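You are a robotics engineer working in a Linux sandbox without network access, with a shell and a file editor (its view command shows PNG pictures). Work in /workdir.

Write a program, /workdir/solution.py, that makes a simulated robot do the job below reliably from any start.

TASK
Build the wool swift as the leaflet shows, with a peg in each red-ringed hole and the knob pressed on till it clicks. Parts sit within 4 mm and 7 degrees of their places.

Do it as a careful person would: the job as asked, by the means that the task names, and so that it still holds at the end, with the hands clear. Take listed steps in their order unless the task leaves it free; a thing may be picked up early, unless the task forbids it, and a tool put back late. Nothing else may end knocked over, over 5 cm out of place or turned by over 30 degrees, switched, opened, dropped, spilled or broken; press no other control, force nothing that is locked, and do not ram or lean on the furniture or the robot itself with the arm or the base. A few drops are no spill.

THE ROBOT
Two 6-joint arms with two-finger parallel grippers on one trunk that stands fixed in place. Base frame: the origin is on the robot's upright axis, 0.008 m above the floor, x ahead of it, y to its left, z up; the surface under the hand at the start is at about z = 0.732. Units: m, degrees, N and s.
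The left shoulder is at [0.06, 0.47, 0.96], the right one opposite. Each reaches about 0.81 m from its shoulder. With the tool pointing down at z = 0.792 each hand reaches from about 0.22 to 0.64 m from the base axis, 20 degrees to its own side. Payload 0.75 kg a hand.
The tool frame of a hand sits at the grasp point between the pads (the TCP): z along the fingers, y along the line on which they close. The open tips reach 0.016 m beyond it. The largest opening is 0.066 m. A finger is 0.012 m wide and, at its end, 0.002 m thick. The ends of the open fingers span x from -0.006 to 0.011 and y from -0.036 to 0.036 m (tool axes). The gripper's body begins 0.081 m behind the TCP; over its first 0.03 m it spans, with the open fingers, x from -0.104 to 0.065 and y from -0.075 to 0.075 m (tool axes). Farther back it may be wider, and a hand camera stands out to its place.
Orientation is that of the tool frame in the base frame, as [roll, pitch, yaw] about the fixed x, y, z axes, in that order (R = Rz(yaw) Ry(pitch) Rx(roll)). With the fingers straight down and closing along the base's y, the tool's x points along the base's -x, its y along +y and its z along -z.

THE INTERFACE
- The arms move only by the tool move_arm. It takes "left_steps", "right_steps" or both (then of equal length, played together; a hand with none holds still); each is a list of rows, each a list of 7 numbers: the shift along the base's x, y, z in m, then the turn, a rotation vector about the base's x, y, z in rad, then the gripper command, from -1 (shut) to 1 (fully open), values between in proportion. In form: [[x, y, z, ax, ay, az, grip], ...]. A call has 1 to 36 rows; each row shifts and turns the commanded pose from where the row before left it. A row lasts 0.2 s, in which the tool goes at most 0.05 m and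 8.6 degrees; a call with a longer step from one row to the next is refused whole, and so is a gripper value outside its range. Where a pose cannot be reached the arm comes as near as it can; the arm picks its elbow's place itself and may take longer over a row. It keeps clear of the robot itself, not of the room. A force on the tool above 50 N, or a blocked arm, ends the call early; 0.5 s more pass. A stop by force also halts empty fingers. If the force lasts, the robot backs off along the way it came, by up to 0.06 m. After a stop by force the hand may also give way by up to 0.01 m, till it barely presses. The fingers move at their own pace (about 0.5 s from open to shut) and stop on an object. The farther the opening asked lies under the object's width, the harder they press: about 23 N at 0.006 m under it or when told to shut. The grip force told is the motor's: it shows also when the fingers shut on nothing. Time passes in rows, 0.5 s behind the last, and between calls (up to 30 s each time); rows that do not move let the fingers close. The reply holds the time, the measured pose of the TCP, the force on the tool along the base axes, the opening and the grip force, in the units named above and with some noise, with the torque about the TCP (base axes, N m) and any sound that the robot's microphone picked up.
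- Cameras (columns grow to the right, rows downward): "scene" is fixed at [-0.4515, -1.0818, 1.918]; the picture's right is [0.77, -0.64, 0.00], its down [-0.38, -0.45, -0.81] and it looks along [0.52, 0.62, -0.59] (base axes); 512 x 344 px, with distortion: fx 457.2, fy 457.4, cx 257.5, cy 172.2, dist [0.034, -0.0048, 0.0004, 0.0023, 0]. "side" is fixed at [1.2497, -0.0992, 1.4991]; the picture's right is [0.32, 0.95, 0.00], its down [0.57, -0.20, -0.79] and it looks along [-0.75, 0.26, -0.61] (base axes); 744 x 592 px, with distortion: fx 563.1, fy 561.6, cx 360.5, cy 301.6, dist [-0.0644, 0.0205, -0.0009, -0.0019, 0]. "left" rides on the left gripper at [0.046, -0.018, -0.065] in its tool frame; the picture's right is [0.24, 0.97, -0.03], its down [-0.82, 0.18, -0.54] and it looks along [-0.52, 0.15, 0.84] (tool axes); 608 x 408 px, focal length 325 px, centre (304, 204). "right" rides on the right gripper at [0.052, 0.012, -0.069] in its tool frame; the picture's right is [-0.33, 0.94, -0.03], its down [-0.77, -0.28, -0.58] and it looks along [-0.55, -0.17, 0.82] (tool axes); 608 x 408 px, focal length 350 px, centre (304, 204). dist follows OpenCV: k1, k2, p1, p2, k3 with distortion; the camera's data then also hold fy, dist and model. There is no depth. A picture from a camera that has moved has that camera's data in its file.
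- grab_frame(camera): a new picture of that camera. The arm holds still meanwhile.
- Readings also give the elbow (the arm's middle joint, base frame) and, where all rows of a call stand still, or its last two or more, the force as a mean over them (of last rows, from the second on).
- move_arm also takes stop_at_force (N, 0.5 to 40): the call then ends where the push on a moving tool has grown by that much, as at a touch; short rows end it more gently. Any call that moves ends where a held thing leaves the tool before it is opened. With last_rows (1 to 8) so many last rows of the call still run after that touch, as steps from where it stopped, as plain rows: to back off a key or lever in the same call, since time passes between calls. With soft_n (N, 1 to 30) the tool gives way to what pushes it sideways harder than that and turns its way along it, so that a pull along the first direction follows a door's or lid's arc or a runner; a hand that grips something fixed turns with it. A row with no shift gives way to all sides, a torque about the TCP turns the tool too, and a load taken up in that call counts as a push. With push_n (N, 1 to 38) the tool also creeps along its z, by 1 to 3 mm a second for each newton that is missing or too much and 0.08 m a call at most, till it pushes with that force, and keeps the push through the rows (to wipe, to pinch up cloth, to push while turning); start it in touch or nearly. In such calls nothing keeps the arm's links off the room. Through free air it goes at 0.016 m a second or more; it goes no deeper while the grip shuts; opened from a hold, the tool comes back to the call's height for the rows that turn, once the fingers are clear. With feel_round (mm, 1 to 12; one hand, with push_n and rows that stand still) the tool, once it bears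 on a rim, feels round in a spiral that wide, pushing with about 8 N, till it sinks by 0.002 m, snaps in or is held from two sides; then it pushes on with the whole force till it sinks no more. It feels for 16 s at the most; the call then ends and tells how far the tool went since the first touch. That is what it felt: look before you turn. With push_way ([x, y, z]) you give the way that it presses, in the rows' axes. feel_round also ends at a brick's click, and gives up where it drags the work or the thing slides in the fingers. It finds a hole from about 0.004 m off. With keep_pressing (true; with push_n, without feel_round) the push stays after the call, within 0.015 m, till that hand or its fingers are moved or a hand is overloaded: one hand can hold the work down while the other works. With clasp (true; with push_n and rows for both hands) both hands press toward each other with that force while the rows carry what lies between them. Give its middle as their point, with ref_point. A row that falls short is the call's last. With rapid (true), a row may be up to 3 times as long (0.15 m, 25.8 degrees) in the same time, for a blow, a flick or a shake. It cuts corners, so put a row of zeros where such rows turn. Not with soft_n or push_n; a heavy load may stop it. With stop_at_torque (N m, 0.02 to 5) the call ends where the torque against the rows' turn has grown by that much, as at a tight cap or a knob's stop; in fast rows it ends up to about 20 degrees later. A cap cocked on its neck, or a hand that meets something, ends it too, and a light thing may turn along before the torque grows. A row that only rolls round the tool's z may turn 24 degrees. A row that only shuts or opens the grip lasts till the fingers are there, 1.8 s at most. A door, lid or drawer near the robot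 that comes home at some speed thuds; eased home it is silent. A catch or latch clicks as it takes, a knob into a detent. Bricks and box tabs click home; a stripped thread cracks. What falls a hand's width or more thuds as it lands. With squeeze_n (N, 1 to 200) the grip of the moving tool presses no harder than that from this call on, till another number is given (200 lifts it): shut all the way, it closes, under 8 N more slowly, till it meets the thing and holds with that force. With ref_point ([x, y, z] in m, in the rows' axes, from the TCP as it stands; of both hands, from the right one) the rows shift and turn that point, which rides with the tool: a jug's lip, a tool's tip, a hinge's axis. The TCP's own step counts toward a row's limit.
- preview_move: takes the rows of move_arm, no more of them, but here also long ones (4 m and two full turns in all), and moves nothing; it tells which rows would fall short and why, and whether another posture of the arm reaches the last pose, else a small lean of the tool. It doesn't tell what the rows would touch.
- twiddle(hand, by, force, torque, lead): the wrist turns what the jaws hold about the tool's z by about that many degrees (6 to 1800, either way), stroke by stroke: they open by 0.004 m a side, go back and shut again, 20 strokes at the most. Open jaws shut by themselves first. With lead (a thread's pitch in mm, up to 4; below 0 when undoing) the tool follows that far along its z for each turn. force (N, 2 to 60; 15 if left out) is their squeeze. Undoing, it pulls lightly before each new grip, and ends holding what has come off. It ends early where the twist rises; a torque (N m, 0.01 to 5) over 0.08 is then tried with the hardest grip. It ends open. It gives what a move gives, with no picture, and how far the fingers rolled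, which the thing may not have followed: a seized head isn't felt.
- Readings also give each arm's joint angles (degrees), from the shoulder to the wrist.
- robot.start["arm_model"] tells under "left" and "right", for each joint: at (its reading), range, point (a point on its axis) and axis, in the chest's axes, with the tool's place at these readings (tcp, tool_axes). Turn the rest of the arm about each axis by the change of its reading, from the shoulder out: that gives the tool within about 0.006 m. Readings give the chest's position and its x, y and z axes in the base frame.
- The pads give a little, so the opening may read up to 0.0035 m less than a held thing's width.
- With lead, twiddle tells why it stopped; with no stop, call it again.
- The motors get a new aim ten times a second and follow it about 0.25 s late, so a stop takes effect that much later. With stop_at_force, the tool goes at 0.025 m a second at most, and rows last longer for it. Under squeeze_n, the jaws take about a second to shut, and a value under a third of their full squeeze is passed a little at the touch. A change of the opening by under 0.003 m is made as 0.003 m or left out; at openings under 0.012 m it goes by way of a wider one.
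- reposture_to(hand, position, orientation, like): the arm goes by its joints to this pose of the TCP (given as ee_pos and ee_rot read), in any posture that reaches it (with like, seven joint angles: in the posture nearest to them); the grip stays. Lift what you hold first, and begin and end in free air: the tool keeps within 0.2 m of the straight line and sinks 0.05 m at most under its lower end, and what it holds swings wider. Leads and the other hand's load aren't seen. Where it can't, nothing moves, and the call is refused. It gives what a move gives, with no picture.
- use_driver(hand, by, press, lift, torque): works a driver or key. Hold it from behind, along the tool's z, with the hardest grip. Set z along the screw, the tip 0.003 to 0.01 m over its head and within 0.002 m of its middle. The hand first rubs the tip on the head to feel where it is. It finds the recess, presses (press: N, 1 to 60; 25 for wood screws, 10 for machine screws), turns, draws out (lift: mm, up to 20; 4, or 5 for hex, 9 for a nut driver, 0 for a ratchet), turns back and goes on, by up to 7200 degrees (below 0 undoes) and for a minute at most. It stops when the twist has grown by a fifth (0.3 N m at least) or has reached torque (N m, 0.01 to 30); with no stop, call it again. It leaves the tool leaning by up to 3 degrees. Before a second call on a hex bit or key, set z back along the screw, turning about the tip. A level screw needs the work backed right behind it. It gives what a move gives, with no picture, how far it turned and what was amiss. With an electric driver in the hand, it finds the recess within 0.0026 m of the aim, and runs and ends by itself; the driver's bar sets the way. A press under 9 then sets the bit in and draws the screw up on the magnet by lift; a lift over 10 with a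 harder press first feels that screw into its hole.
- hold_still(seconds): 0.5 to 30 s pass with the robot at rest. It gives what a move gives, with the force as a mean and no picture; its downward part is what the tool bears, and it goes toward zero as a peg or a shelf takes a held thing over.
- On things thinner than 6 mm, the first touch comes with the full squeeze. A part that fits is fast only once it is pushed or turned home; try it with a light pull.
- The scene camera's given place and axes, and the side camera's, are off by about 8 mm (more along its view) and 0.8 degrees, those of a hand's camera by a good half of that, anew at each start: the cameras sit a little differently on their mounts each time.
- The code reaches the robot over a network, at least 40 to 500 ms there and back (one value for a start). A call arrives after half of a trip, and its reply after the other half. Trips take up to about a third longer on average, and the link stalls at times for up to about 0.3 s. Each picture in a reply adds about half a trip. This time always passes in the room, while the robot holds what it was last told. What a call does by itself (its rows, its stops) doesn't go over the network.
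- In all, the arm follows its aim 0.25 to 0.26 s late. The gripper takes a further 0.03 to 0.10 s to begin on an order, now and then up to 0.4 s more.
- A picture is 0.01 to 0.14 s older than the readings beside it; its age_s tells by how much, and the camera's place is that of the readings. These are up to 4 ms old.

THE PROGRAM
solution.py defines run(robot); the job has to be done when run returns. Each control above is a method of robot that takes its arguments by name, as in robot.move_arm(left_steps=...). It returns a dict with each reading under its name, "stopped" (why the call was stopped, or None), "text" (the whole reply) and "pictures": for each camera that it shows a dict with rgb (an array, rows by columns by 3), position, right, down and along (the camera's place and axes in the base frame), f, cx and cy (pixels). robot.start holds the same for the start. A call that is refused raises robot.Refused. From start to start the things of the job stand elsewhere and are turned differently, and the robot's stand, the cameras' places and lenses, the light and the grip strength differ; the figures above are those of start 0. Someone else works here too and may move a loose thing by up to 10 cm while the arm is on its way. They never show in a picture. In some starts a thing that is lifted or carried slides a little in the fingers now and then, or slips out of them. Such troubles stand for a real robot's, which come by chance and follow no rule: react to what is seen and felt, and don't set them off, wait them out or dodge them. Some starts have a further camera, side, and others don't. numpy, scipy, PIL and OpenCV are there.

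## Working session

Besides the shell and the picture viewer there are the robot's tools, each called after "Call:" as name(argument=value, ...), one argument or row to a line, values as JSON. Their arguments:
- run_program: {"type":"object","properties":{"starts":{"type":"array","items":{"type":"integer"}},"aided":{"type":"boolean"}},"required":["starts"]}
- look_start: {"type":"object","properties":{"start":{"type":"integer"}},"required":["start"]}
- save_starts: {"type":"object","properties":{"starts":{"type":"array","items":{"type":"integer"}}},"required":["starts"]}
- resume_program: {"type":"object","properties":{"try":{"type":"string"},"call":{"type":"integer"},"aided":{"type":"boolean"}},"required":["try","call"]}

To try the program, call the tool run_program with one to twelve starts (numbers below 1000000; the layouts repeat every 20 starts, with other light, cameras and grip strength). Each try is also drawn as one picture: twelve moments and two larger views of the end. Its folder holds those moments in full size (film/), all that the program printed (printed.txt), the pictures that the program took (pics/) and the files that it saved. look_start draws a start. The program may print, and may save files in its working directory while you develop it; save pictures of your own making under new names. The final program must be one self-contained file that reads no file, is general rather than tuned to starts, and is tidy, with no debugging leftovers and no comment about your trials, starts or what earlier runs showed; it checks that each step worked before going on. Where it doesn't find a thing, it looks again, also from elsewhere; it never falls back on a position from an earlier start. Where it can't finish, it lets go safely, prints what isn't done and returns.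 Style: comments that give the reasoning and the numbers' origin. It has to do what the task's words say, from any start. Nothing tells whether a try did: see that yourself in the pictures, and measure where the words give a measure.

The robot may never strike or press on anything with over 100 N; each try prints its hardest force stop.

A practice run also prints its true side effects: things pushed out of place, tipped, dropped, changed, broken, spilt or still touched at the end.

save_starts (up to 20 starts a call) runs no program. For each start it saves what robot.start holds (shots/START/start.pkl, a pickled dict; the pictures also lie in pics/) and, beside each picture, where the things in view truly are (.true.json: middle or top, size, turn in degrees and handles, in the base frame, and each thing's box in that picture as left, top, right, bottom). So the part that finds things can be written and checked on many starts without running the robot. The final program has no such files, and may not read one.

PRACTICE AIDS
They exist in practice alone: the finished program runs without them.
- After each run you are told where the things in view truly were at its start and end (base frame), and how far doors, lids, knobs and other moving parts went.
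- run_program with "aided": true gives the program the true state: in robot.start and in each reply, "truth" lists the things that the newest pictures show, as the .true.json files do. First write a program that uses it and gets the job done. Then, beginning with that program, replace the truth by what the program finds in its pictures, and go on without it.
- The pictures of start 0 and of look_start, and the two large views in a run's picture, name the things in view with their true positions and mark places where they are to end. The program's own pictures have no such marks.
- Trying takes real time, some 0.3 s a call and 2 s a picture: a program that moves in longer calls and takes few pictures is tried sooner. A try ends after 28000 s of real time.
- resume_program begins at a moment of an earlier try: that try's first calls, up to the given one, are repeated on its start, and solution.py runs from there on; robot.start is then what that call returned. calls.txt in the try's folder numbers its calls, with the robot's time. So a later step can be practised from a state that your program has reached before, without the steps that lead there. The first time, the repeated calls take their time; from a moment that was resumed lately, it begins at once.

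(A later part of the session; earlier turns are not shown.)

Call:
run_program(
  starts=[41,42,43,44,46,47,48,49,50,51,56,58],
  aided=true,
)

```text
start 41: the program ran to its end; ended at 1122 s after 547 calls; force stops 0; side effects: the hand isn't clear of swift peg3; picture: runs/013_start41/film.png
truly, at the start (base frame, m): swift foot middle [0.387, 0.004, 0.767], turned -119.0 degrees; cross foot middle [0.462, 0.272, 0.767], turned -166.0 degrees; steel spindle middle [0.407, -0.227, 0.789], turned 38.0 degrees; nylon bush middle [0.595, -0.186, 0.764], turned 86.0 degrees; swift arm middle [0.432, 0.322, 0.766], turned -167.0 degrees; swift arm middle [0.388, 0.442, 0.766], turned 173.0 degrees; skein peg middle [0.55, -0.226, 0.809], turned -83.0 degrees; skein peg middle [0.626, -0.217, 0.809], turned -19.0 degrees; skein peg middle [0.558, -0.293, 0.809], turned 66.0 degrees; skein peg middle [0.629, -0.313, 0.808], turned -146.0 degrees; red knob middle [0.436, -0.316, 0.768], turned 59.0 degrees; green work board middle [0.476, 0.036, 0.762], turned -83.0 degrees
truly, at the end (base frame, m): swift foot middle [0.41, 0.006, 0.767], turned -131.0 degrees; cross foot middle [0.41, 0.007, 0.767], turned 139.0 degrees; steel spindle middle [0.41, 0.007, 0.793], turned 14.0 degrees; nylon bush middle [0.41, 0.006, 0.787], turned -135.0 degrees; swift arm middle [0.411, 0.007, 0.804], turned 90.0 degrees; swift arm middle [0.411, 0.007, 0.804], turned 0.0 degrees; skein peg middle [0.55, -0.227, 0.809], turned -80.0 degrees; skein peg middle [0.626, -0.218, 0.809], turned -19.0 degrees; skein peg middle [0.41, 0.115, 0.853], turned 68.0 degrees; skein peg middle [0.628, -0.314, 0.808], turned -146.0 degrees; red knob middle [0.411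, 0.007, 0.828], turned 60.0 degrees; green work board middle [0.476, 0.035, 0.762], turned -83.0 degrees; green shorts middle [0.762, 0.19, 0.778], its own corners (two of the hem, then the upper outer ends) [[0.815, 0.157, 0.748], [0.782, 0.263, 0.748], [0.803, 0.283, 0.772], [0.858, 0.159, 0.751]], the middle of its top edge [0.76, 0.276, 0.792], 20% lying open
chable(f"the {arm.name} arm has no free way")
<run_path>.Unreachable: the right arm has no free way

start 42: the program ran to its end; ended at 439 s after 287 calls; force stops 0; side effects: none; picture: runs/013_start42/film.png
truly, at the start (base frame, m): swift foot middle [0.355, 0.055, 0.768], turned 168.0 degrees; cross foot middle [0.458, 0.347, 0.768], turned 171.0 degrees; steel spindle middle [0.318, -0.099, 0.79], turned -156.0 degrees; nylon bush middle [0.474, -0.289, 0.764], turned -100.0 degrees; swift arm middle [0.45, 0.453, 0.766], turned 0.0 degrees; swift arm middle [0.49, 0.575, 0.757], turned 177.0 degrees; skein peg middle [0.456, -0.137, 0.81], turned 135.0 degrees; skein peg middle [0.533, -0.136, 0.81], turned -111.0 degrees; skein peg middle [0.456, -0.204, 0.81], turned -53.0 degrees; skein peg middle [0.533, -0.203, 0.81], turned 119.0 degrees; red knob middle [0.422, -0.101, 0.769], turned -46.0 degrees; green work board middle [0.411, 0.132, 0.763], turned -90.0 degrees; green shorts middle [0.712, 0.255, 0.779], its own corners (two of the hem, then the upper outer ends) [[0.761, 0.216, 0.748], [0.74, 0.325, 0.748], [0.762, 0.342, 0.773], [0.803, 0.213, 0.752]], the middle of its top edge [0.72, 0.34, 0.792], 20% lying open
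truly, at the end (base frame, m): swift foot middle [0.376, 0.1, 0.768], turned -150.0 degrees; cross foot middle [0.375, 0.1, 0.768], turned 120.0 degrees; steel spindle middle [0.375, 0.101, 0.794], turned 176.0 degrees; nylon bush middle [0.375, 0.101, 0.788], turned -143.0 degrees; swift arm middle [0.374, 0.101, 0.805], turned -110.0 degrees; swift arm middle [0.49, 0.575, 0.757], turned 177.0 degrees; skein peg middle [0.456, -0.137, 0.81], turned 135.0 degrees; skein peg middle [0.533, -0.136, 0.81], turned -111.0 degrees; skein peg middle [0.456, -0.204, 0.81], turned -53.0 degrees; skein peg middle [0.533, -0.203, 0.81], turned 119.0 degrees; red knob middle [0.422, -0.101, 0.769], turned -46.0 degrees; right trainer middle [0.588, 0.941, 0.794], turned -1.0 degrees; felt hat middle [0.679, 0.931, 1.112], turned 1.0 degrees; left trainer middle [0.708, 0.941, 0.794], turned -1.0 degrees
achable(f"the {arm.name} arm has no free way")
<run_path>.Unreachable: the left arm has no free way

start 43: the program ran to its end; ended at 3063 s after 1287 calls; force stops 0; side effects: swift peg2 on the floor; picture: runs/013_start43/film.png
truly, at the start (base frame, m): swift foot middle [0.563, 0.009, 0.755], turned 145.0 degrees; cross foot middle [0.499, 0.272, 0.755], turned -175.0 degrees; steel spindle middle [0.379, -0.213, 0.777], turned 147.0 degrees; nylon bush middle [0.495, -0.376, 0.751], turned 51.0 degrees; swift arm middle [0.488, 0.319, 0.753], turned -174.0 degrees; swift arm middle [0.508, 0.469, 0.751], turned 172.0 degrees; skein peg middle [0.519, -0.24, 0.797], turned 158.0 degrees; skein peg middle [0.596, -0.243, 0.797], turned 77.0 degrees; skein peg middle [0.517, -0.308, 0.797], turned 49.0 degrees; skein peg middle [0.594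, -0.31, 0.797], turned 68.0 degrees; red knob middle [0.424, -0.122, 0.756], turned 52.0 degrees; green work board middle [0.483, 0.032, 0.749], turned -92.0 degrees
truly, at the end (base frame, m): swift foot middle [0.42, 0.083, 0.755], turned -160.0 degrees; cross foot middle [0.42, 0.083, 0.755], turned 110.0 degrees; steel spindle middle [0.411, 0.087, 0.815], turned -152.0 degrees; nylon bush middle [0.41, 0.088, 0.775], turned 13.0 degrees; swift arm middle [0.412, 0.085, 0.792], turned 39.0 degrees; swift arm middle [0.412, 0.086, 0.792], turned 129.0 degrees; skein peg middle [0.587, -0.103, 0.752], turned 107.0 degrees; skein peg middle [0.445, 0.226, 0.002], turned -167.0 degrees; skein peg middle [0.608, 0.278, 0.752], turned -53.0 degrees; skein peg middle [0.665, -0.041, 0.749], turned 39.0 degrees; red knob middle [0.409, 0.089, 0.85], turned -39.0 degrees

start 44: the program ran to its end; ended at 133 s after 58 calls; force stops 0; side effects: none; picture: runs/013_start44/film.png
truly, at the start (base frame, m): swift foot middle [0.554, -0.016, 0.769], turned -21.0 degrees; cross foot middle [0.499, 0.15, 0.769], turned -163.0 degrees; steel spindle middle [0.414, -0.301, 0.791], turned -48.0 degrees; nylon bush middle [0.469, -0.184, 0.765], turned -95.0 degrees; swift arm middle [0.549, 0.344, 0.767], turned -164.0 degrees; swift arm middle [0.517, 0.247, 0.767], turned 177.0 degrees; skein peg middle [0.528, -0.331, 0.811], turned -93.0 degrees; skein peg middle [0.605, -0.336, 0.811], turned -93.0 degrees; skein peg middle [0.524, -0.398, 0.811], turned 13.0 degrees; skein peg middle [0.601, -0.403, 0.811], turned -3.0 degrees; red knob middle [0.5, -0.253, 0.769], turned -30.0 degrees; green work board middle [0.5, -0.06, 0.763],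 turned -93.0 degrees
truly, at the end (base frame, m): swift foot middle [0.554, -0.016, 0.769], turned -21.0 degrees; cross foot middle [0.499, 0.15, 0.769], turned -163.0 degrees; steel spindle middle [0.414, -0.301, 0.791], turned -48.0 degrees; nylon bush middle [0.469, -0.184, 0.765], turned -95.0 degrees; swift arm middle [0.549, 0.344, 0.767], turned -164.0 degrees; swift arm middle [0.517, 0.247, 0.767], turned 177.0 degrees; skein peg middle [0.528, -0.331, 0.811], turned -93.0 degrees; skein peg middle [0.605, -0.336, 0.811], turned -93.0 degrees; skein peg middle [0.524, -0.398, 0.811], turned 13.0 degrees; skein peg middle [0.601, -0.403, 0.811], turned -3.0 degrees; red knob middle [0.5, -0.253, 0.769], turned -30.0 degrees; green work board middle [0.5, -0.06, 0.763], turned -93.0 degrees
rd
    raise Setback("the board is not to be seen")
<run_path>.Setback: the board is not to be seen

start 46: the program ran to its end; ended at 3168 s after 1343 calls; force stops 0; side effects: none; picture: runs/013_start46/film.png
truly, at the start (base frame, m): swift foot middle [0.411, 0.025, 0.751], turned 178.0 degrees; cross foot middle [0.475, 0.211, 0.751], turned 170.0 degrees; steel spindle middle [0.377, -0.273, 0.772], turned 95.0 degrees; nylon bush middle [0.533, -0.227, 0.747], turned 141.0 degrees; swift arm middle [0.482, 0.266, 0.749], turned 168.0 degrees; swift arm middle [0.497, 0.401, 0.749], turned -10.0 degrees; skein peg middle [0.491, -0.28, 0.792], turned -78.0 degrees; skein peg middle [0.569, -0.262, 0.791], turned 14.0 degrees; skein peg middle [0.486, -0.346, 0.792], turned -94.0 degrees; skein peg middle [0.561, -0.352, 0.792], turned 134.0 degrees; red knob middle [0.362, -0.437, 0.742], turned -85.0 degrees; green work board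 middle [0.468, -0.012, 0.745], turned -94.0 degrees
truly, at the end (base frame, m): swift foot middle [0.399, -0.003, 0.751], turned -130.0 degrees; cross foot middle [0.399, -0.003, 0.751], turned 140.0 degrees; steel spindle middle [0.399, -0.004, 0.776], turned -176.0 degrees; nylon bush middle [0.399, -0.004, 0.77], turned -73.0 degrees; swift arm middle [0.398, -0.004, 0.787], turned 98.0 degrees; swift arm middle [0.398, -0.005, 0.787], turned -171.0 degrees; skein peg middle [0.49, -0.28, 0.792], turned -78.0 degrees; skein peg middle [0.569, -0.262, 0.791], turned 14.0 degrees; skein peg middle [0.504, 0.011, 0.836], turned -121.0 degrees; skein peg middle [0.561, -0.352, 0.792], turned 134.0 degrees; red knob middle [0.398, -0.005, 0.811], turned -84.0 degrees

start 47: the program ran to its end; ended at 1838 s after 844 calls; force stops 0; side effects: swift peg3 on the floor; picture: runs/013_start47/film.png
truly, at the start (base frame, m): swift foot middle [0.341, 0.111, 0.76], turned -132.0 degrees; cross foot middle [0.416, 0.254, 0.76], turned 179.0 degrees; steel spindle middle [0.399, -0.211, 0.782], turned -4.0 degrees; nylon bush middle [0.46, -0.356, 0.757], turned 39.0 degrees; swift arm middle [0.417, 0.308, 0.759], turned -176.0 degrees; swift arm middle [0.49, 0.432, 0.757], turned 172.0 degrees; skein peg middle [0.496, -0.251, 0.801], turned 154.0 degrees; skein peg middle [0.571, -0.246, 0.801], turned -86.0 degrees; skein peg middle [0.5, -0.316, 0.801], turned -86.0 degrees; skein peg middle [0.575, -0.311, 0.801], turned -32.0 degrees; red knob middle [0.319, -0.131, 0.761], turned 56.0 degrees; green work board middle [0.437, 0.008, 0.755], turned -86.0 degrees
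truly, at the end (base frame, m): swift foot middle [0.403, 0.04, 0.76], turned -121.0 degrees; cross foot middle [0.403, 0.04, 0.76], turned 149.0 degrees; steel spindle middle [0.402, 0.04, 0.785], turned 87.0 degrees; nylon bush middle [0.402, 0.04, 0.779], turned 13.0 degrees; swift arm middle [0.402, 0.04, 0.796], turned 98.0 degrees; swift arm middle [0.402, 0.04, 0.796], turned 9.0 degrees; skein peg middle [0.64, -0.077, 0.748], turned -18.0 degrees; skein peg middle [0.571, -0.246, 0.801], turned -86.0 degrees; skein peg middle [0.119, 0.191, 0.008], turned 132.0 degrees; skein peg middle [0.575, -0.311, 0.801], turned -32.0 degrees; red knob middle [0.402, 0.04, 0.819], turned 112.0 degrees

start 48: the program ran to its end; ended at 1920 s after 854 calls; force stops 0; side effects: swift peg4 on the floor; picture: runs/013_start48/film.png
truly, at the start (base frame, m): swift foot middle [0.478, -0.116, 0.766], turned -142.0 degrees; cross foot middle [0.521, 0.15, 0.766], turned -172.0 degrees; steel spindle middle [0.434, -0.296, 0.789], turned 9.0 degrees; nylon bush middle [0.517, -0.262, 0.762], turned 125.0 degrees; swift arm middle [0.537, 0.334, 0.764], turned -4.0 degrees; swift arm middle [0.536, 0.219, 0.764], turned -178.0 degrees; skein peg middle [0.552, -0.354, 0.81], turned 116.0 degrees; skein peg middle [0.632, -0.358, 0.81], turned -31.0 degrees; skein peg middle [0.549, -0.423, 0.81], turned -108.0 degrees; skein peg middle [0.628, -0.428, 0.81], turned -153.0 degrees; red knob middle [0.494, -0.483, 0.767], turned -65.0 degrees; green work board middle [0.522, -0.072, 0.76], turned -93.0 degrees
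truly, at the end (base frame, m): swift foot middle [0.455, -0.02, 0.766], turned -129.0 degrees; cross foot middle [0.455, -0.019, 0.766], turned 141.0 degrees; steel spindle middle [0.454, -0.019, 0.793], turned -31.0 degrees; nylon bush middle [0.454, -0.02, 0.786], turned -169.0 degrees; swift arm middle [0.453, -0.019, 0.804], turned -89.0 degrees; swift arm middle [0.453, -0.02, 0.804], turned -179.0 degrees; skein peg middle [0.602, 0.026, 0.763], turned 100.0 degrees; skein peg middle [0.454, -0.132, 0.855], turned -44.0 degrees; skein peg middle [0.651, 0.251, 0.763], turned 81.0 degrees; skein peg middle [0.283, -0.166, 0.013], turned -72.0 degrees; red knob middle [0.452, -0.019, 0.829], turned -21.0 degrees; green work board middle [0.522, -0.072, 0.76], turned -93.0 degrees

start 49: the program ran to its end; ended at 2098 s after 814 calls; force stops 0; side effects: none; picture: runs/013_start49/film.png
truly, at the start (base frame, m): swift foot middle [0.595, 0.136, 0.759], turned 32.0 degrees; cross foot middle [0.544, 0.267, 0.759], turned -5.0 degrees; steel spindle middle [0.457, -0.237, 0.781], turned -116.0 degrees; nylon bush middle [0.676, -0.125, 0.756], turned 159.0 degrees; swift arm middle [0.539, 0.401, 0.758], turned -1.0 degrees; swift arm middle [0.564, 0.341, 0.758], turned 176.0 degrees; skein peg middle [0.554, -0.242, 0.8], turned -101.0 degrees; skein peg middle [0.657, -0.239, 0.801], turned 132.0 degrees; skein peg middle [0.58, -0.303, 0.801], turned -91.0 degrees; skein peg middle [0.655, -0.305, 0.801], turned -91.0 degrees; red knob middle [0.527, -0.33, 0.76], turned -18.0 degrees; green work board middle [0.545, 0.03, 0.754], turned -91.0 degrees
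truly, at the end (base frame, m): swift foot middle [0.477, -0.003, 0.759], turned 49.0 degrees; cross foot middle [0.477, -0.002, 0.759], turned -41.0 degrees; steel spindle middle [0.477, -0.003, 0.785], turned -52.0 degrees; nylon bush middle [0.476, -0.002, 0.778], turned 162.0 degrees; swift arm middle [0.476, -0.003, 0.796], turned -84.0 degrees; swift arm middle [0.476, -0.003, 0.796], turned -174.0 degrees; skein peg middle [0.675, 0.235, 0.756], turned 42.0 degrees; skein peg middle [0.657, -0.239, 0.801], turned 132.0 degrees; skein peg middle [0.58, -0.303, 0.801], turned -91.0 degrees; skein peg middle [0.655, -0.305, 0.801], turned -91.0 degrees; red knob middle [0.476, -0.003, 0.819], turned -18.0 degrees

start 50: the program ran to its end; ended at 1321 s after 558 calls; force stops 0; side effects: none; picture: runs/013_start50/film.png
truly, at the start (base frame, m): swift foot middle [0.501, 0.102, 0.759], turned -136.0 degrees; cross foot middle [0.414, 0.36, 0.759], turned -13.0 degrees; steel spindle middle [0.39, -0.109, 0.78], turned 86.0 degrees; nylon bush middle [0.529, -0.063, 0.755], turned -177.0 degrees; swift arm middle [0.412, 0.428, 0.757], turned 175.0 degrees; swift arm middle [0.391, 0.515, 0.757], turned -175.0 degrees; skein peg middle [0.504, -0.121, 0.799], turned -60.0 degrees; skein peg middle [0.577, -0.114, 0.799], turned 106.0 degrees; skein peg middle [0.51, -0.186, 0.799], turned -134.0 degrees; skein peg middle [0.573, -0.206, 0.798], turned 35.0 degrees; red knob middle [0.578, -0.311, 0.75], turned 177.0 degrees; green work board middle [0.436, 0.133, 0.753], turned -84.0 degrees
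truly, at the end (base frame, m): swift foot middle [0.37, 0.101, 0.759], turned -130.0 degrees; cross foot middle [0.37, 0.101, 0.759], turned -40.0 degrees; steel spindle middle [0.39, -0.109, 0.78], turned 86.0 degrees; nylon bush middle [0.529, -0.063, 0.755], turned -177.0 degrees; swift arm middle [0.412, 0.428, 0.757], turned 175.0 degrees; swift arm middle [0.391, 0.515, 0.757], turned -175.0 degrees; skein peg middle [0.504, -0.121, 0.799], turned -60.0 degrees; skein peg middle [0.577, -0.114, 0.799], turned 106.0 degrees; skein peg middle [0.51, -0.186, 0.799], turned -134.0 degrees; skein peg middle [0.573, -0.206, 0.798], turned 35.0 degrees; red knob middle [0.578, -0.311, 0.75], turned 177.0 degrees; green work board middle [0.436, 0.133, 0.753], turned -84.0 degrees

start 51: the program ran to its end; ended at 1250 s after 590 calls; force stops 0; side effects: none; picture: runs/013_start51/film.png
truly, at the start (base frame, m): swift foot middle [0.484, 0.023, 0.763], turned -112.0 degrees; cross foot middle [0.378, 0.357, 0.763], turned -177.0 degrees; steel spindle middle [0.325, -0.114, 0.783], turned 49.0 degrees; nylon bush middle [0.543, -0.06, 0.759], turned -49.0 degrees; swift arm middle [0.378, 0.412, 0.761], turned 179.0 degrees; swift arm middle [0.346, 0.579, 0.758], turned 50.0 degrees; skein peg middle [0.437, -0.13, 0.803], turned -86.0 degrees; skein peg middle [0.511, -0.125, 0.803], turned 23.0 degrees; skein peg middle [0.441, -0.195, 0.803], turned -71.0 degrees; skein peg middle [0.515, -0.19, 0.803], turned 155.0 degrees; red knob middle [0.29, -0.039, 0.763], turned 24.0 degrees; green work board middle [0.379, 0.126, 0.757], turned -86.0 degrees; green shorts middle [0.673, 0.265, 0.774], its own corners (two of the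 hem, then the upper outer ends) [[0.724, 0.229, 0.743], [0.697, 0.337, 0.744], [0.719, 0.355, 0.768], [0.767, 0.229, 0.747]], the middle of its top edge [0.676, 0.351, 0.788], 20% lying open
truly, at the end (base frame, m): swift foot middle [0.386, 0.12, 0.763], turned -130.0 degrees; cross foot middle [0.386, 0.119, 0.763], turned 140.0 degrees; steel spindle middle [0.387, 0.12, 0.787], turned 106.0 degrees; nylon bush middle [0.387, 0.119, 0.781], turned 49.0 degrees; swift arm middle [0.387, 0.119, 0.798], turned 91.0 degrees; swift arm middle [0.346, 0.579, 0.758], turned 50.0 degrees; skein peg middle [0.437, -0.13, 0.803], turned -86.0 degrees; skein peg middle [0.511, -0.125, 0.803], turned 23.0 degrees; skein peg middle [0.441, -0.195, 0.803], turned -71.0 degrees; skein peg middle [0.515, -0.19, 0.803], turned 155.0 degrees; red knob middle [0.29, -0.039, 0.763], turned 24.0 degrees; green work board middle [0.379, 0.126, 0.757], turned -86.0 degrees; green shorts middle [0.673, 0.265, 0.774], its own corners (two of the hem, then the upper outer ends) [[0.724, 0.229, 0.743], [0.697, 0.337, 0.744], [0.719, 0.355, 0.768], [0.767, 0.229, 0.747]], the middle of its top edge [0.676, 0.351, 0.788], 20% lying open

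start 56: the program ran to its end; ended at 1263 s after 610 calls; force stops 0; side effects: none; picture: runs/013_start56/film.png
truly, at the start (base frame, m): swift foot middle [0.462, -0.069, 0.764], turned 73.0 degrees; cross foot middle [0.493, 0.144, 0.764], turned -16.0 degrees; steel spindle middle [0.386, -0.334, 0.785], turned 82.0 degrees; nylon bush middle [0.32, -0.388, 0.76], turned -118.0 degrees; swift arm middle [0.5, 0.216, 0.762], turned -8.0 degrees; swift arm middle [0.607, 0.322, 0.758], turned -9.0 degrees; skein peg middle [0.497, -0.37, 0.805], turned -137.0 degrees; skein peg middle [0.572, -0.378, 0.805], turned 23.0 degrees; skein peg middle [0.489, -0.436, 0.805], turned 29.0 degrees; skein peg middle [0.565, -0.444, 0.805], turned 27.0 degrees; red knob middle [0.492, -0.54, 0.755], turned -165.0 degrees; green work board middle [0.483, -0.1, 0.758], turned -96.0 degrees
truly, at the end (base frame, m): swift foot middle [0.414, 0.006, 0.764], turned 40.0 degrees; cross foot middle [0.414, 0.006, 0.764], turned -50.0 degrees; steel spindle middle [0.415, 0.006, 0.789], turned 180.0 degrees; nylon bush middle [0.415, 0.006, 0.783], turned -150.0 degrees; swift arm middle [0.415, 0.006, 0.8], turned -100.0 degrees; swift arm middle [0.607, 0.322, 0.758], turned -9.0 degrees; skein peg middle [0.497, -0.37, 0.805], turned -137.0 degrees; skein peg middle [0.572, -0.378, 0.805], turned 23.0 degrees; skein peg middle [0.489, -0.436, 0.805], turned 29.0 degrees; skein peg middle [0.565, -0.444, 0.805], turned 27.0 degrees; red knob middle [0.492, -0.54, 0.755], turned -165.0 degrees; green work board middle [0.483, -0.1, 0.758], turned -96.0 degrees

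start 58: the program ran to its end; ended at 1620 s after 904 calls; force stops 0; side effects: swift knob is still touched; picture: runs/013_start58/film.png
truly, at the start (base frame, m): swift foot middle [0.41, -0.007, 0.76], turned -17.0 degrees; cross foot middle [0.542, 0.267, 0.76], turned 0.0 degrees; steel spindle middle [0.441, -0.243, 0.782], turned 55.0 degrees; nylon bush middle [0.405, -0.327, 0.756], turned -99.0 degrees; swift arm middle [0.467, 0.33, 0.758], turned -166.0 degrees; swift arm middle [0.457, 0.45, 0.756], turned -159.0 degrees; skein peg middle [0.559, -0.258, 0.802], turned -45.0 degrees; skein peg middle [0.636, -0.251, 0.802], turned 132.0 degrees; skein peg middle [0.564, -0.325, 0.802], turned -15.0 degrees; skein peg middle [0.642, -0.319, 0.802], turned 113.0 degrees; red knob middle [0.482, -0.463, 0.751], turned 34.0 degrees; green work board middle [0.493, 0.009, 0.754], turned -85.0 degrees
truly, at the end (base frame, m): swift foot middle [0.421, 0.004, 0.76], turned 51.0 degrees; cross foot middle [0.421, 0.005, 0.76], turned -39.0 degrees; steel spindle middle [0.422, 0.006, 0.786], turned 14.0 degrees; nylon bush middle [0.422, 0.006, 0.78], turned -117.0 degrees; swift arm middle [0.422, 0.007, 0.797], turned 94.0 degrees; swift arm middle [0.423, 0.007, 0.797], turned 4.0 degrees; skein peg middle [0.559, -0.257, 0.802], turned -45.0 degrees; skein peg middle [0.636, -0.251, 0.802], turned 132.0 degrees; skein peg middle [0.565, -0.325, 0.802], turned -15.0 degrees; skein peg middle [0.642, -0.319, 0.802], turned 113.0 degrees; red knob middle [0.314, -0.382, 0.959], turned 120.0 degrees
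```

```bash
cd /workdir; ls; wc -l src/*
```

```text
an1.py
an2.py
an3.py
an4.py
build.py
dev_rec.py
e1.py
e2.py
e3.py
ed.py
exp1.py
exp2.py
exp3.py
exp4.py
exp5.py
f1.py
f2.py
f3.py
f4.py
f5.py
f6.py
f7.py
fing.pkl
kin.py
m1.py
m2.py
m3.py
m4.py
o1
o2
pics
replay.py
runs
sfm.py
shots
show.py
sol.py
solution.py
src
start0
t1.py
t2.py
t3.py
t4.py
t5.py
t6.py
t7.py
t8.py
t9.py
tools.py
tr.py
v
  114 src/00_head.py
  183 src/10_shape.py
  263 src/20_arm.py
   95 src/30_view.py
  107 src/35_calib.py
  116 src/40_fit.py
   95 src/45_search.py
  122 src/50_part.py
  289 src/60_bench.py
  424 src/70_build.py
 1808 total
```

```bash
cd /workdir; cat src/70_build.py
```

```text
# ---------------------------------------------------------------- building

ARMS_TO_FEET = 40 * DEG   # the light arm's turn against the light foot in the leaflet's view from above
HOVER = 14 * MM           # how far over its first touch a part is looked at
HOLE_FLOOR = 4            # mm of wood under the foot's blind hole
KNOB_GAP = 3.5            # mm between arms and knob: 4.8 as it rests on the spindle, 2 once it has clicked


class Seat:
    """Where a part is to go: its pose there, how far above that it first touches, and what it goes onto."""

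    def __init__(self, frame, depth=0.0, bases=(), mouth=None):
        self.pose, self.depth, self.bases = frame, depth, bases
        self.slant = np.zeros(3) if mouth is None else (mouth - frame[:3, 3]) * [1, 1, 0] / depth

    def at(self, height):
        """The part's pose at this height on its way in."""
        return shifted(self.pose, height * UP + self.slant * np.clip(height, 0, self.depth))


class Builder(Bench):
    """Puts the swift together."""

    def take_stock(self):
        views = self.survey()
        scale = self.scale
        self.foot, self.cross_foot = Bar("foot", FOOT, True, scale), Bar("cross foot", FOOT, False, scale)
        self.light_arm = Bar("light arm", ARM, True, scale, PEG_HOLES)
        self.dark_arm = Bar("dark arm", ARM, False, scale, PEG_HOLES)
        self.spindle = Round("spindle", SPINDLE, scale, [44], is_grey)
        self.spindle.contrast = 0.75   # it mirrors the felt
        self.bush = Round("bush", BUSH, scale, [13.5], is_pale, bore=CENTRE_HOLE)
        self.knob = Round("knob", KNOB, scale, [15], is_red)
        self.pegs = [Round(f"peg {number}", PEG, scale, [50, 62, 74], is_yellowish) for number in (1, 2, 3, 4)]
        self.parts = [self.foot, self.cross_foot, self.spindle, self.bush, self.light_arm, self.dark_arm, self.knob,
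                      *self.pegs]
        search = Search(views, apply(self.board, WORK_AREA))
        # The plainest things first, so that their edges are not taken for a smaller thing's.
        for alike in ([self.dark_arm, self.light_arm], [self.cross_foot, self.foot], self.pegs, [self.knob],
                      [self.bush], [self.spindle]):
            self.find(alike, search, [self.level, self.table])
            for part in alike:
                if part.pose is None:
                    self.seek(part)
        for light, dark in ((self.foot, self.cross_foot), (self.light_arm, self.dark_arm)):
            dark.pose, light.pose = sorted((light.pose, dark.pose),
                                           key=lambda frame: self.colour_of(dark.shape, frame, views, ())[1])
        self.rings = [ring for bar in (self.light_arm, self.dark_arm) for ring in self.find_rings(bar, views)]

    def find_rings(self, bar, views):
        """The red-ringed holes of an arm, one in each half, as (arm, place along it)."""
        def redness(x):
            points = apply(bar.pose, ([x, 0, ARM[2]] + 0.41 * RING * spokes(16)) * self.scale * MM)
            seen = [(view, points[view.shows(points)]) for view in views]
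            tones = [sample(view.tones, view.project(spots)[None])[0] for view, spots in seen if len(spots)]
            return np.median(np.concatenate(tones) @ [0, 1, -1]) if tones else -np.inf

        place = abs(max(PEG_HOLES, key=redness))
        trace("rings", bar.name, place, [round(redness(x)) if np.isfinite(redness(x)) else None for x in PEG_HOLES])
        bar.shape = bar.make_shape((-place, place))
        return [(bar, side * place * self.scale * MM) for side in (-1, 1)]

    # ---- where things go

    def choose_site(self):
        """A pose for the foot at which the swift stands clear of the other parts and both hands reach all of it.

        Best is midway between the shoulders, just clear of the robot's stand, with each foot pointing at a shoulder.
        """
        def crowding(site):
            crossed = [site, site @ pose(axes=rot_z(np.pi / 2))]
            feet = np.concatenate([apply(frame, self.foot.shape.skin[::3]) for frame in crossed])
            if np.any(abs(apply(inverse(self.board), feet)[:, :2]) > BOARD[:2] * self.scale * MM / 2):
                return np.inf
            raised = pose((self.foot.height + self.bush.height) * UP, rot_z(ARMS_TO_FEET))
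            arms = np.concatenate([apply(frame @ raised, self.light_arm.shape.skin[::3]) for frame in crossed])
            late = self.fixtures + [part.body for part in (self.knob, *self.pegs)]
            rooms = np.array([clearance(feet, self.bodies(self.foot), 0.06), clearance(arms, late, 0.06)])
            return np.sum((0.06 / rooms - 1) ** 2) if rooms.min() > 0.01 else np.inf

        options = []
        for x, y, turn in itertools.product(np.arange(0.36, 0.56, 0.015), np.arange(-0.12, 0.13, 0.02),
                                            range(-40, 41, 10)):
            site = pose([x, y, self.level], rot_z((50 + turn) * DEG))
            reach = max(norm((site[:3, 3] - arm.shoulder)[:2]) for arm in self.arms)
            options.append((((reach - 0.55) / 0.06) ** 2 + (turn / 25) ** 2, site))
        cost, site = cheapest(options, crowding)
        if site is None:
            raise Setback("there is no room for the swift")
        trace("site", site[:3, 3], bearing(site[:3, 0]) / DEG, cost)
        return site

    def seat_of(self, part):
        """The part's seat on the swift as that was last seen."""
        def upright(place, height, turn=0.0):
            return pose([*place[:2], self.level + height], rot_z(turn))

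        def across(bar):
            return bearing(bar.pose[:3, 0]) + np.pi / 2

        if part is self.foot:
            return Seat(self.site)
        feet = self.foot.height
        if part is self.cross_foot:
            return Seat(upright(self.foot.middle, 0, across(self.foot)), feet, [self.foot])
        hole = apply(self.cross_foot.pose, feet * UP)
        floor = HOLE_FLOOR * self.scale * MM
        if part is self.spindle:
            return Seat(upright(hole, floor), feet - floor, [self.foot, self.cross_foot])
        tip, length = apply(self.spindle.pose, self.spindle.height * UP), floor + self.spindle.height
        if part is self.bush:
            return Seat(upright(hole, feet), length - feet, [self.cross_foot, self.spindle], tip)
        under = feet + self.bush.height
        if part is self.light_arm:
            turn = across(self.cross_foot) + ARMS_TO_FEET
            return Seat(upright(self.spindle.middle, under, turn), length - under, [self.cross_foot, self.spindle], tip)
        if part is self.dark_arm:
            return Seat(upright(self.light_arm.middle, under, across(self.light_arm)), length - under, [self.light_arm])
        if part is self.knob:
            over = under + self.dark_arm.height + KNOB_GAP * self.scale * MM
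            return Seat(upright(apply(self.dark_arm.pose, self.dark_arm.height * UP), over), length - over, [self.dark_arm])
        bar, place = self.rings[self.pegs.index(part)]
        tenon = PEG[2][1] * self.scale * MM
        return Seat(pose(apply(bar.pose, [place, 0, bar.height]) - tenon * UP), tenon, [bar])

    def is_seated(self, part):
        """Whether the part, as last seen, is within a little less than the 4 mm and 7 degrees that are asked."""
        offset = inverse(self.seat_of(part).pose) @ part.pose
        turn = abs(wrap(bearing(offset[:3, 0]), np.pi))
        trace("seated?", part.name, offset[:3, 3] / MM, "tilt", tilt_of(offset) / DEG, "turn", turn / DEG)
        if tilt_of(offset) > 6 * DEG or abs(offset[2, 3]) > 3.5 * MM:
            return False
        if part is self.foot:   # it need only be handy
            return self.cross_foot.mounted or (norm(offset[:2, 3]) < 8 * MM and turn < 6 * DEG)
        return norm(offset[:2, 3]) < 3.5 * MM and (turn < 6 * DEG or part not in (self.cross_foot, self.dark_arm))

    # ---- picking up

    def hand_for(self, arm, part, frame, grip, play, obstacles):
        """The cost and the tool pose of the best way round to have this grip on a part at this pose."""
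        def crowding(tool):
            bodies = arm.bodies(arm.joints_for(tool), part.width + play)
            fingers, rest = skin_of(bodies[:2]), skin_of(bodies[2:])
            beside_fingers = clearance(fingers, obstacles, 0.02)
            beside_rest = clearance(rest, obstacles + self.ground, 0.03)
            # A finger that brushes a loose neighbour only pushes it aside; anything more is out of the question.
            if beside_fingers < -4 * MM or beside_rest < 3 * MM or clearance(fingers, self.ground, MM) < 0:
                return np.inf
            return 3 * np.exp(-beside_fingers / (4 * MM)) + 4 * np.exp(-beside_rest / (8 * MM))

        tools = [frame @ pose(axes=rot_z(turn)) @ grip for turn in part.turns]
        slant = 0.6 if isinstance(part, Bar) else 0.2   # how far from level the fingers may close
        return cheapest([(arm.strain(tool), tool) for tool in tools if abs(tool[2, 1]) < slant], crowding)

    def plan_grip(self, part, start, goal):
        """The cost of the best way to take a part from a pose to another, and (arm, grip, play, tool at the start)."""
        obstacles = self.bodies(part)
        least, best = np.inf, None
        for (cost, grip), arm in itertools.product(sorted(part.grips(), key=lambda pair: pair[0]), self.arms):
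            if cost >= least:
                break
            cost += self.hand_for(arm, part, goal, grip, part.plays[1], obstacles)[0]
            for rank, play in enumerate(part.plays):
                if cost + 0.4 * rank ** 2 < least:
                    taking, take = self.hand_for(arm, part, start, grip, play, obstacles)
                    if cost + 0.4 * rank ** 2 + taking < least:
                        least, best = cost + 0.4 * rank ** 2 + taking, (arm, grip, play, take)
        return least, best

    def stopover(self, part, goal):
        """A free place on the felt to which a part can be moved as it lies, and from which it reaches the goal."""
        others = self.bodies(part)
        lowest = apply(part.pose, part.shape.corners)[:, 2].min()
        resting = shifted(part.pose, -np.r_[part.middle[:2], lowest])
        options = []
        for x, y, turn in itertools.product(np.linspace(-0.12, 0.12, 5), np.linspace(-0.36, 0.36, 13), range(0, 360, 30)):
            spot = apply(self.board, [x, y, 0])
            frame = pose(spot, rot_z(turn * DEG)) @ resting
            room = clearance(apply(frame, part.shape.skin), others, 0.06)
            inward = min(((arm.shoulder - spot)[:2] for arm in self.arms), key=norm)
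            if room > 0.02:   # best at half reach, with a lying part's top toward the shoulder
                options.append((((norm(inward) - 0.42) / 0.15) ** 2 + 1 - unit(inward) @ frame[:2, 2] + 0.06 / room, frame))
        for _, frame in sorted(options, key=lambda pair: pair[0])[:12]:
            if self.plan_grip(part, part.pose, frame)[1] and self.plan_grip(part, frame, goal)[1]:
                return frame
        raise Setback(f"no grip takes the {part.name} to its seat")

    @staticmethod
    def headroom(part, grip):
        """How far the hand has to rise from a grip to be well clear of the part."""
        return part.height - apply(grip, PAD)[2] + 0.033

    def pick_up(self, part, views, arm, grip, play, take):
        """Grips a part that these views have shown, as planned, and lifts it."""
        trace("grip", part.name, arm.name, "at", apply(grip, PAD) / MM, "lean", np.arcsin(grip[0, 2]) / DEG, "play", play / MM, "take", arm.joints_for(take) / DEG)
        point = apply(inverse(part.pose) @ take, PAD)
        away = unit(UP - take[2, 1] * take[:3, 1]) * self.headroom(part, grip)
        self.park(arm.other)
        arm.opening = part.width + play
        self.travel(arm, shifted(take, away))
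        # Someone may have moved it meanwhile, so look again from above it and with the fingers round it.
        for lowered in (False, True):
            views.append(View(arm))
            if not (self.refit(part, views[-1:], spreads(1, 0.5, 0.5, 1)) and self.refit(part, views)):
                arm.glide(shifted(take, away))
                raise Setback(f"the {part.name} has moved")
            take = shifted(take, apply(part.pose, point) - apply(take, PAD))
            if not lowered:
                arm.settle(shifted(take, away), PAD, 1.5 * MM, 3 * MM, 3)
                arm.glide(shifted(take, unit(away) * 2 * MM))
            arm.settle(take, PAD, 1.2 * MM, 1.5 * MM, 5)
        trace("take miss", arm.miss(take, PAD) / MM)
        arm.set_opening(0)
        trace("gap", arm.gap / MM, part.width / MM)
        if not arm.grips(part):
            arm.set_opening(part.width + play)
            arm.glide(shifted(take, away))
            raise Setback(f"the fingers missed the {part.name}")
        arm.held, arm.hold = part, inverse(grip)
        arm.glide(shifted(take, 0.03 * UP), 6 * MM)   # slowly, out of the hole that it may stand in

    # ---- putting down

    def check_load(self, arm, seat, views):
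        """Corrects how the part sits in the fingers and where its bases stand; tells whether the views show it."""
        part, pads = arm.held, arm.tool @ pose(PAD)
        # The pads fix the part sideways; it may slide between them and swivel about the line that they close on.
        spread = [4 * MM, 0.7 * MM, 5 * MM, DEG, 5 * DEG, DEG, 0]
        for x, swivel, z in itertools.product((0, -2, 2), repeat=3):
            guess = moved(pads, np.array([x, 0, z, 0, swivel, 0, 0]) * spread) @ pose(-PAD) @ arm.hold
            fit = Fit(part.shape, guess, pads, spread, views, self.bodies())
            trace("hold", part.name, (x, swivel, z), "support", fit.support, "state", fit.state * [4, .7, 5, 1, 5, 1, 0], "doubt", fit.doubt(np.zeros(3)) / MM, show=(views, part.shape, fit.pose))
            if fit.support > (PLAIN if x or swivel or z else SEEN) * part.contrast:
                if fit.doubt(np.zeros(3)) > 0.7 * MM:
                    break
                arm.hold = inverse(arm.tool) @ fit.pose
                return all([self.refit(base, views, spreads(3, 1, 1, 3)) for base in seat.bases])
        return False

    def inspect_load(self, arm, seat):
        """Checks the part over its seat, with the other hand as an onlooker."""
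        part = arm.held
        near = part.shape.skin[norm(part.shape.skin[:, :2]) < 0.06]
        points = np.concatenate([apply(frame, near) for frame in (arm.tool @ arm.hold, seat.pose)])
        swept = [(shape, shifted(frame, rise * UP)) for shape, frame in arm.bodies(arm.joints, FULL_OPENING)
                 for rise in np.array([0, self.headroom(part, inverse(arm.hold))]) - seat.depth - HOVER]
        views = [View(arm)]
        for _ in range(3):
            views.append(self.look(points, views, [arm.other], 0.2, swept))
            if self.check_load(arm, seat, views):
                return
        raise Setback(f"the {part.name} or its seat cannot be made out")

    def tool_for(self, arm, frame):
        """The tool pose nearest to the present one that has the held part at a pose, or at one that is as good."""
        turn = bearing((inverse(frame) @ arm.tool @ arm.hold)[:3, 1]) - np.pi / 2
        if isinstance(arm.held, Bar):
            turn -= wrap(turn, np.pi)
        return frame @ pose(axes=rot_z(turn)) @ inverse(arm.hold)

    def lower(self, arm, seat):
        """Lowers the held part into its seat, with a light push at most; tells whether it is well in."""
        part, turned = arm.held, inverse(seat.pose) @ self.tool_for(arm, seat.pose)
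        sink = functools.partial(arm.sink, lambda height: seat.at(height) @ turned, arm.hold[:3, 3], seat.depth)
        if part not in self.pegs or not seat.bases:
            return sink(1.2 * MM, (0, 0, 2, 4, 6)) < max(3 * MM, seat.depth - 6 * MM)
        # The arms rock under the lightest push, and throw their pegs as they spring back. So a peg is left to slide
        # down the second half of its hole, and whether it has met that hole has to be seen: it cannot be felt.
        sink(seat.depth / 2, (0, 0, 0))
        self.check_load(arm, seat, [View(arm), View(arm.other)])
        offset = (arm.tool @ arm.hold - self.seat_of(part).pose)[:3, 3]
        trace("peg offset", offset / MM)
        return norm(offset[:2]) < 3 * MM and offset[2] < seat.depth - 3 * MM

    def let_go(self, arm):
        part, here = arm.held, arm.tool
        arm.follow([arm.joints])   # takes the push off first, or the open hand would drop
        part.pose, arm.held = part.tidied(here @ arm.hold), None
        arm.set_opening(part.width + part.plays[1])
        arm.glide(shifted(here, self.headroom(part, inverse(arm.hold)) * UP))

    def put_down(self, arm, place=None):
        """Puts the held part into its seat, or at another place."""
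        part = arm.held
        seat = place or self.seat_of(part)
        _, put = self.hand_for(arm, part, seat.pose, inverse(arm.hold), part.plays[1], self.bodies())
        if put is None:
            raise Setback(f"the {part.name} cannot be put there as it is held")
        trace("put", arm.joints_for(put) / DEG)
        self.park(arm.other)
        self.travel(arm, shifted(put, (seat.depth + HOVER) * UP))
        for _ in range(3):
            self.inspect_load(arm, seat)
            seat = place or self.seat_of(part)
            if self.lower(arm, seat):
                self.let_go(arm)
                return
            arm.glide(self.tool_for(arm, seat.at(seat.depth + HOVER)), 6 * MM)
        raise Setback(f"the {part.name} does not go in")

    def press_knob(self):
        """Presses on the knob's dome, harder and harder, till it clicks. Fingers that grip it would slide."""
        knob, opening, tips = self.knob, 13 * MM, 8.5 * MM   # tips this far apart centre themselves on the dome
        options = []
        for arm, lean in itertools.product(self.arms, (0, 10, 20, 30)):
            grip = grip_at(knob.height * UP, lean * DEG, tips)
            cost, tool = self.hand_for(arm, knob, pose(knob.pose[:3, 3]), grip, opening - knob.width, self.bodies(knob))
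            options.append((cost + (lean / 20) ** 2, (arm, tool)))
        _, choice = cheapest(options)
        if choice is None:
            raise Setback("no hand gets at the knob")
        arm, tool = choice
        trace("press", arm.name, arm.joints_for(tool) / DEG, tilt_of(tool) / DEG)
        self.park(arm.other)
        arm.opening = opening
        self.travel(arm, shifted(tool, 0.03 * UP))
        arm.sink(lambda height: shifted(tool, height * UP), PAD + tips * UP, 2 * MM, -8 * MM, (0, *range(3, 40, 3)))
        arm.glide(shifted(tool, 0.03 * UP))

    # ---- the whole job

    def mount(self, part):
        """Does the next thing that it takes to have a part in its seat, and looks whether it is there now."""
        arm = next((arm for arm in self.arms if arm.held), None)
        if arm and arm.held is not part:
            self.put_down(arm, Seat(arm.held.pose, 0.025))
            return
        if not arm:
            views = self.locate(part)
            if not self.is_seated(part):
                goal = self.seat_of(part).pose
                _, plan = self.plan_grip(part, part.pose, goal)
                if plan is None:
                    place = self.stopover(part, goal)
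                    _, plan = self.plan_grip(part, part.pose, place)
                    self.pick_up(part, views, *plan)
                    self.put_down(plan[0], Seat(place))
                    return
                self.pick_up(part, views, *plan)
                arm = plan[0]
        if arm:
            self.put_down(arm)
            views = [View(arm), View(arm.other)]
            if not all([self.refit(each, views) for each in (*self.seat_of(part).bases, part)]) or not self.is_seated(part):
                raise Setback(f"the {part.name} is not seen in its seat")
            if part in self.pegs:   # the arms turn as one
                self.align(*self.seat_of(part).bases)
        if part is self.knob and not self.clicked:
            self.press_knob()
        part.mounted = part is not self.knob or self.clicked

    @property
    def clicked(self):
        return any(arm.clicks for arm in self.arms)

    def align(self, bar):
        """Takes the other arm and the pegs to have turned along with this arm."""
        other = self.dark_arm if bar is self.light_arm else self.light_arm
        turn = np.sign(wrap(bearing(other.pose[:3, 0]) - bearing(bar.pose[:3, 0]))) * np.pi / 2
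        other.pose = pose(bar.pose[:3, 3], rot_z(bearing(bar.pose[:3, 0]) + turn))
        for peg in self.pegs:
            if peg.mounted:
                peg.pose = self.seat_of(peg).pose

    def check_swift(self):
        """Looks the swift over; what is not seen in its seat has to be mounted anew."""
        mounted = [part for part in self.parts if part.mounted]
        covered = (self.spindle, self.bush) if self.light_arm.mounted else ()
        views = []
        for _ in range(3 if mounted else 0):
            views.append(self.look(skin_of([part.body for part in mounted]), views, distance=0.28))
        for part in mounted:
            place = self.seat_of(part).pose[:3, 3]
            turns = sorted(range(-90, 90, 4), key=abs) if part is self.light_arm else [0]
            guesses = [part.pose] + [pose(place, rot_z(turn * DEG) @ part.pose[:3, :3]) for turn in turns]
            if part not in covered:
                part.mounted = any(self.refit(part, views, guess=guess) for guess in guesses) and self.is_seated(part)
            if part is self.light_arm and part.mounted and self.dark_arm.mounted:
                self.align(part)

    def recover(self):
        """After a setback: sees whether a hand still holds its part, and takes the hands out of the way."""
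        for arm in self.arms:
            if arm.held:
                arm.set_opening(0)
                if not arm.grips(arm.held):
                    trace("DROPPED", arm.held.name)
                    under = arm.tool @ arm.hold
                    arm.held.pose, arm.held = shifted(under, (self.level - under[2, 3]) * UP), None
            if arm.tool[2, 3] < self.level + 0.15:
                arm.glide(shifted(arm.tool, 0.05 * UP))
        for arm in self.arms:
            self.park(arm)

    def build(self):
        self.take_stock()
        self.site = self.choose_site()
        right = self.arms[1]
        self.pegs.sort(key=lambda peg: norm(peg.middle - right.shoulder))
        self.parts[-4:] = self.pegs
        upset = False
        for _ in range(30):   # eleven parts, and the rest for mending
            try:
                if upset:
                    self.recover()
                if upset or all(part.mounted for part in self.parts):
                    self.check_swift()
                upset = False
                part = next((part for part in self.parts if not part.mounted), None)
                if part is None:
                    break
                if part is self.knob:
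                    self.rings.sort(key=lambda ring: -norm(apply(ring[0].pose, [ring[1], 0, 0]) - right.shoulder))
                self.mount(part)
            except Setback as setback:
                trace("SETBACK", setback)
                upset = True
        for arm in self.arms:
            self.park(arm)
        trace("END", [part.name for part in self.parts if not part.mounted])


def run(robot):
    Builder(robot).build()
```

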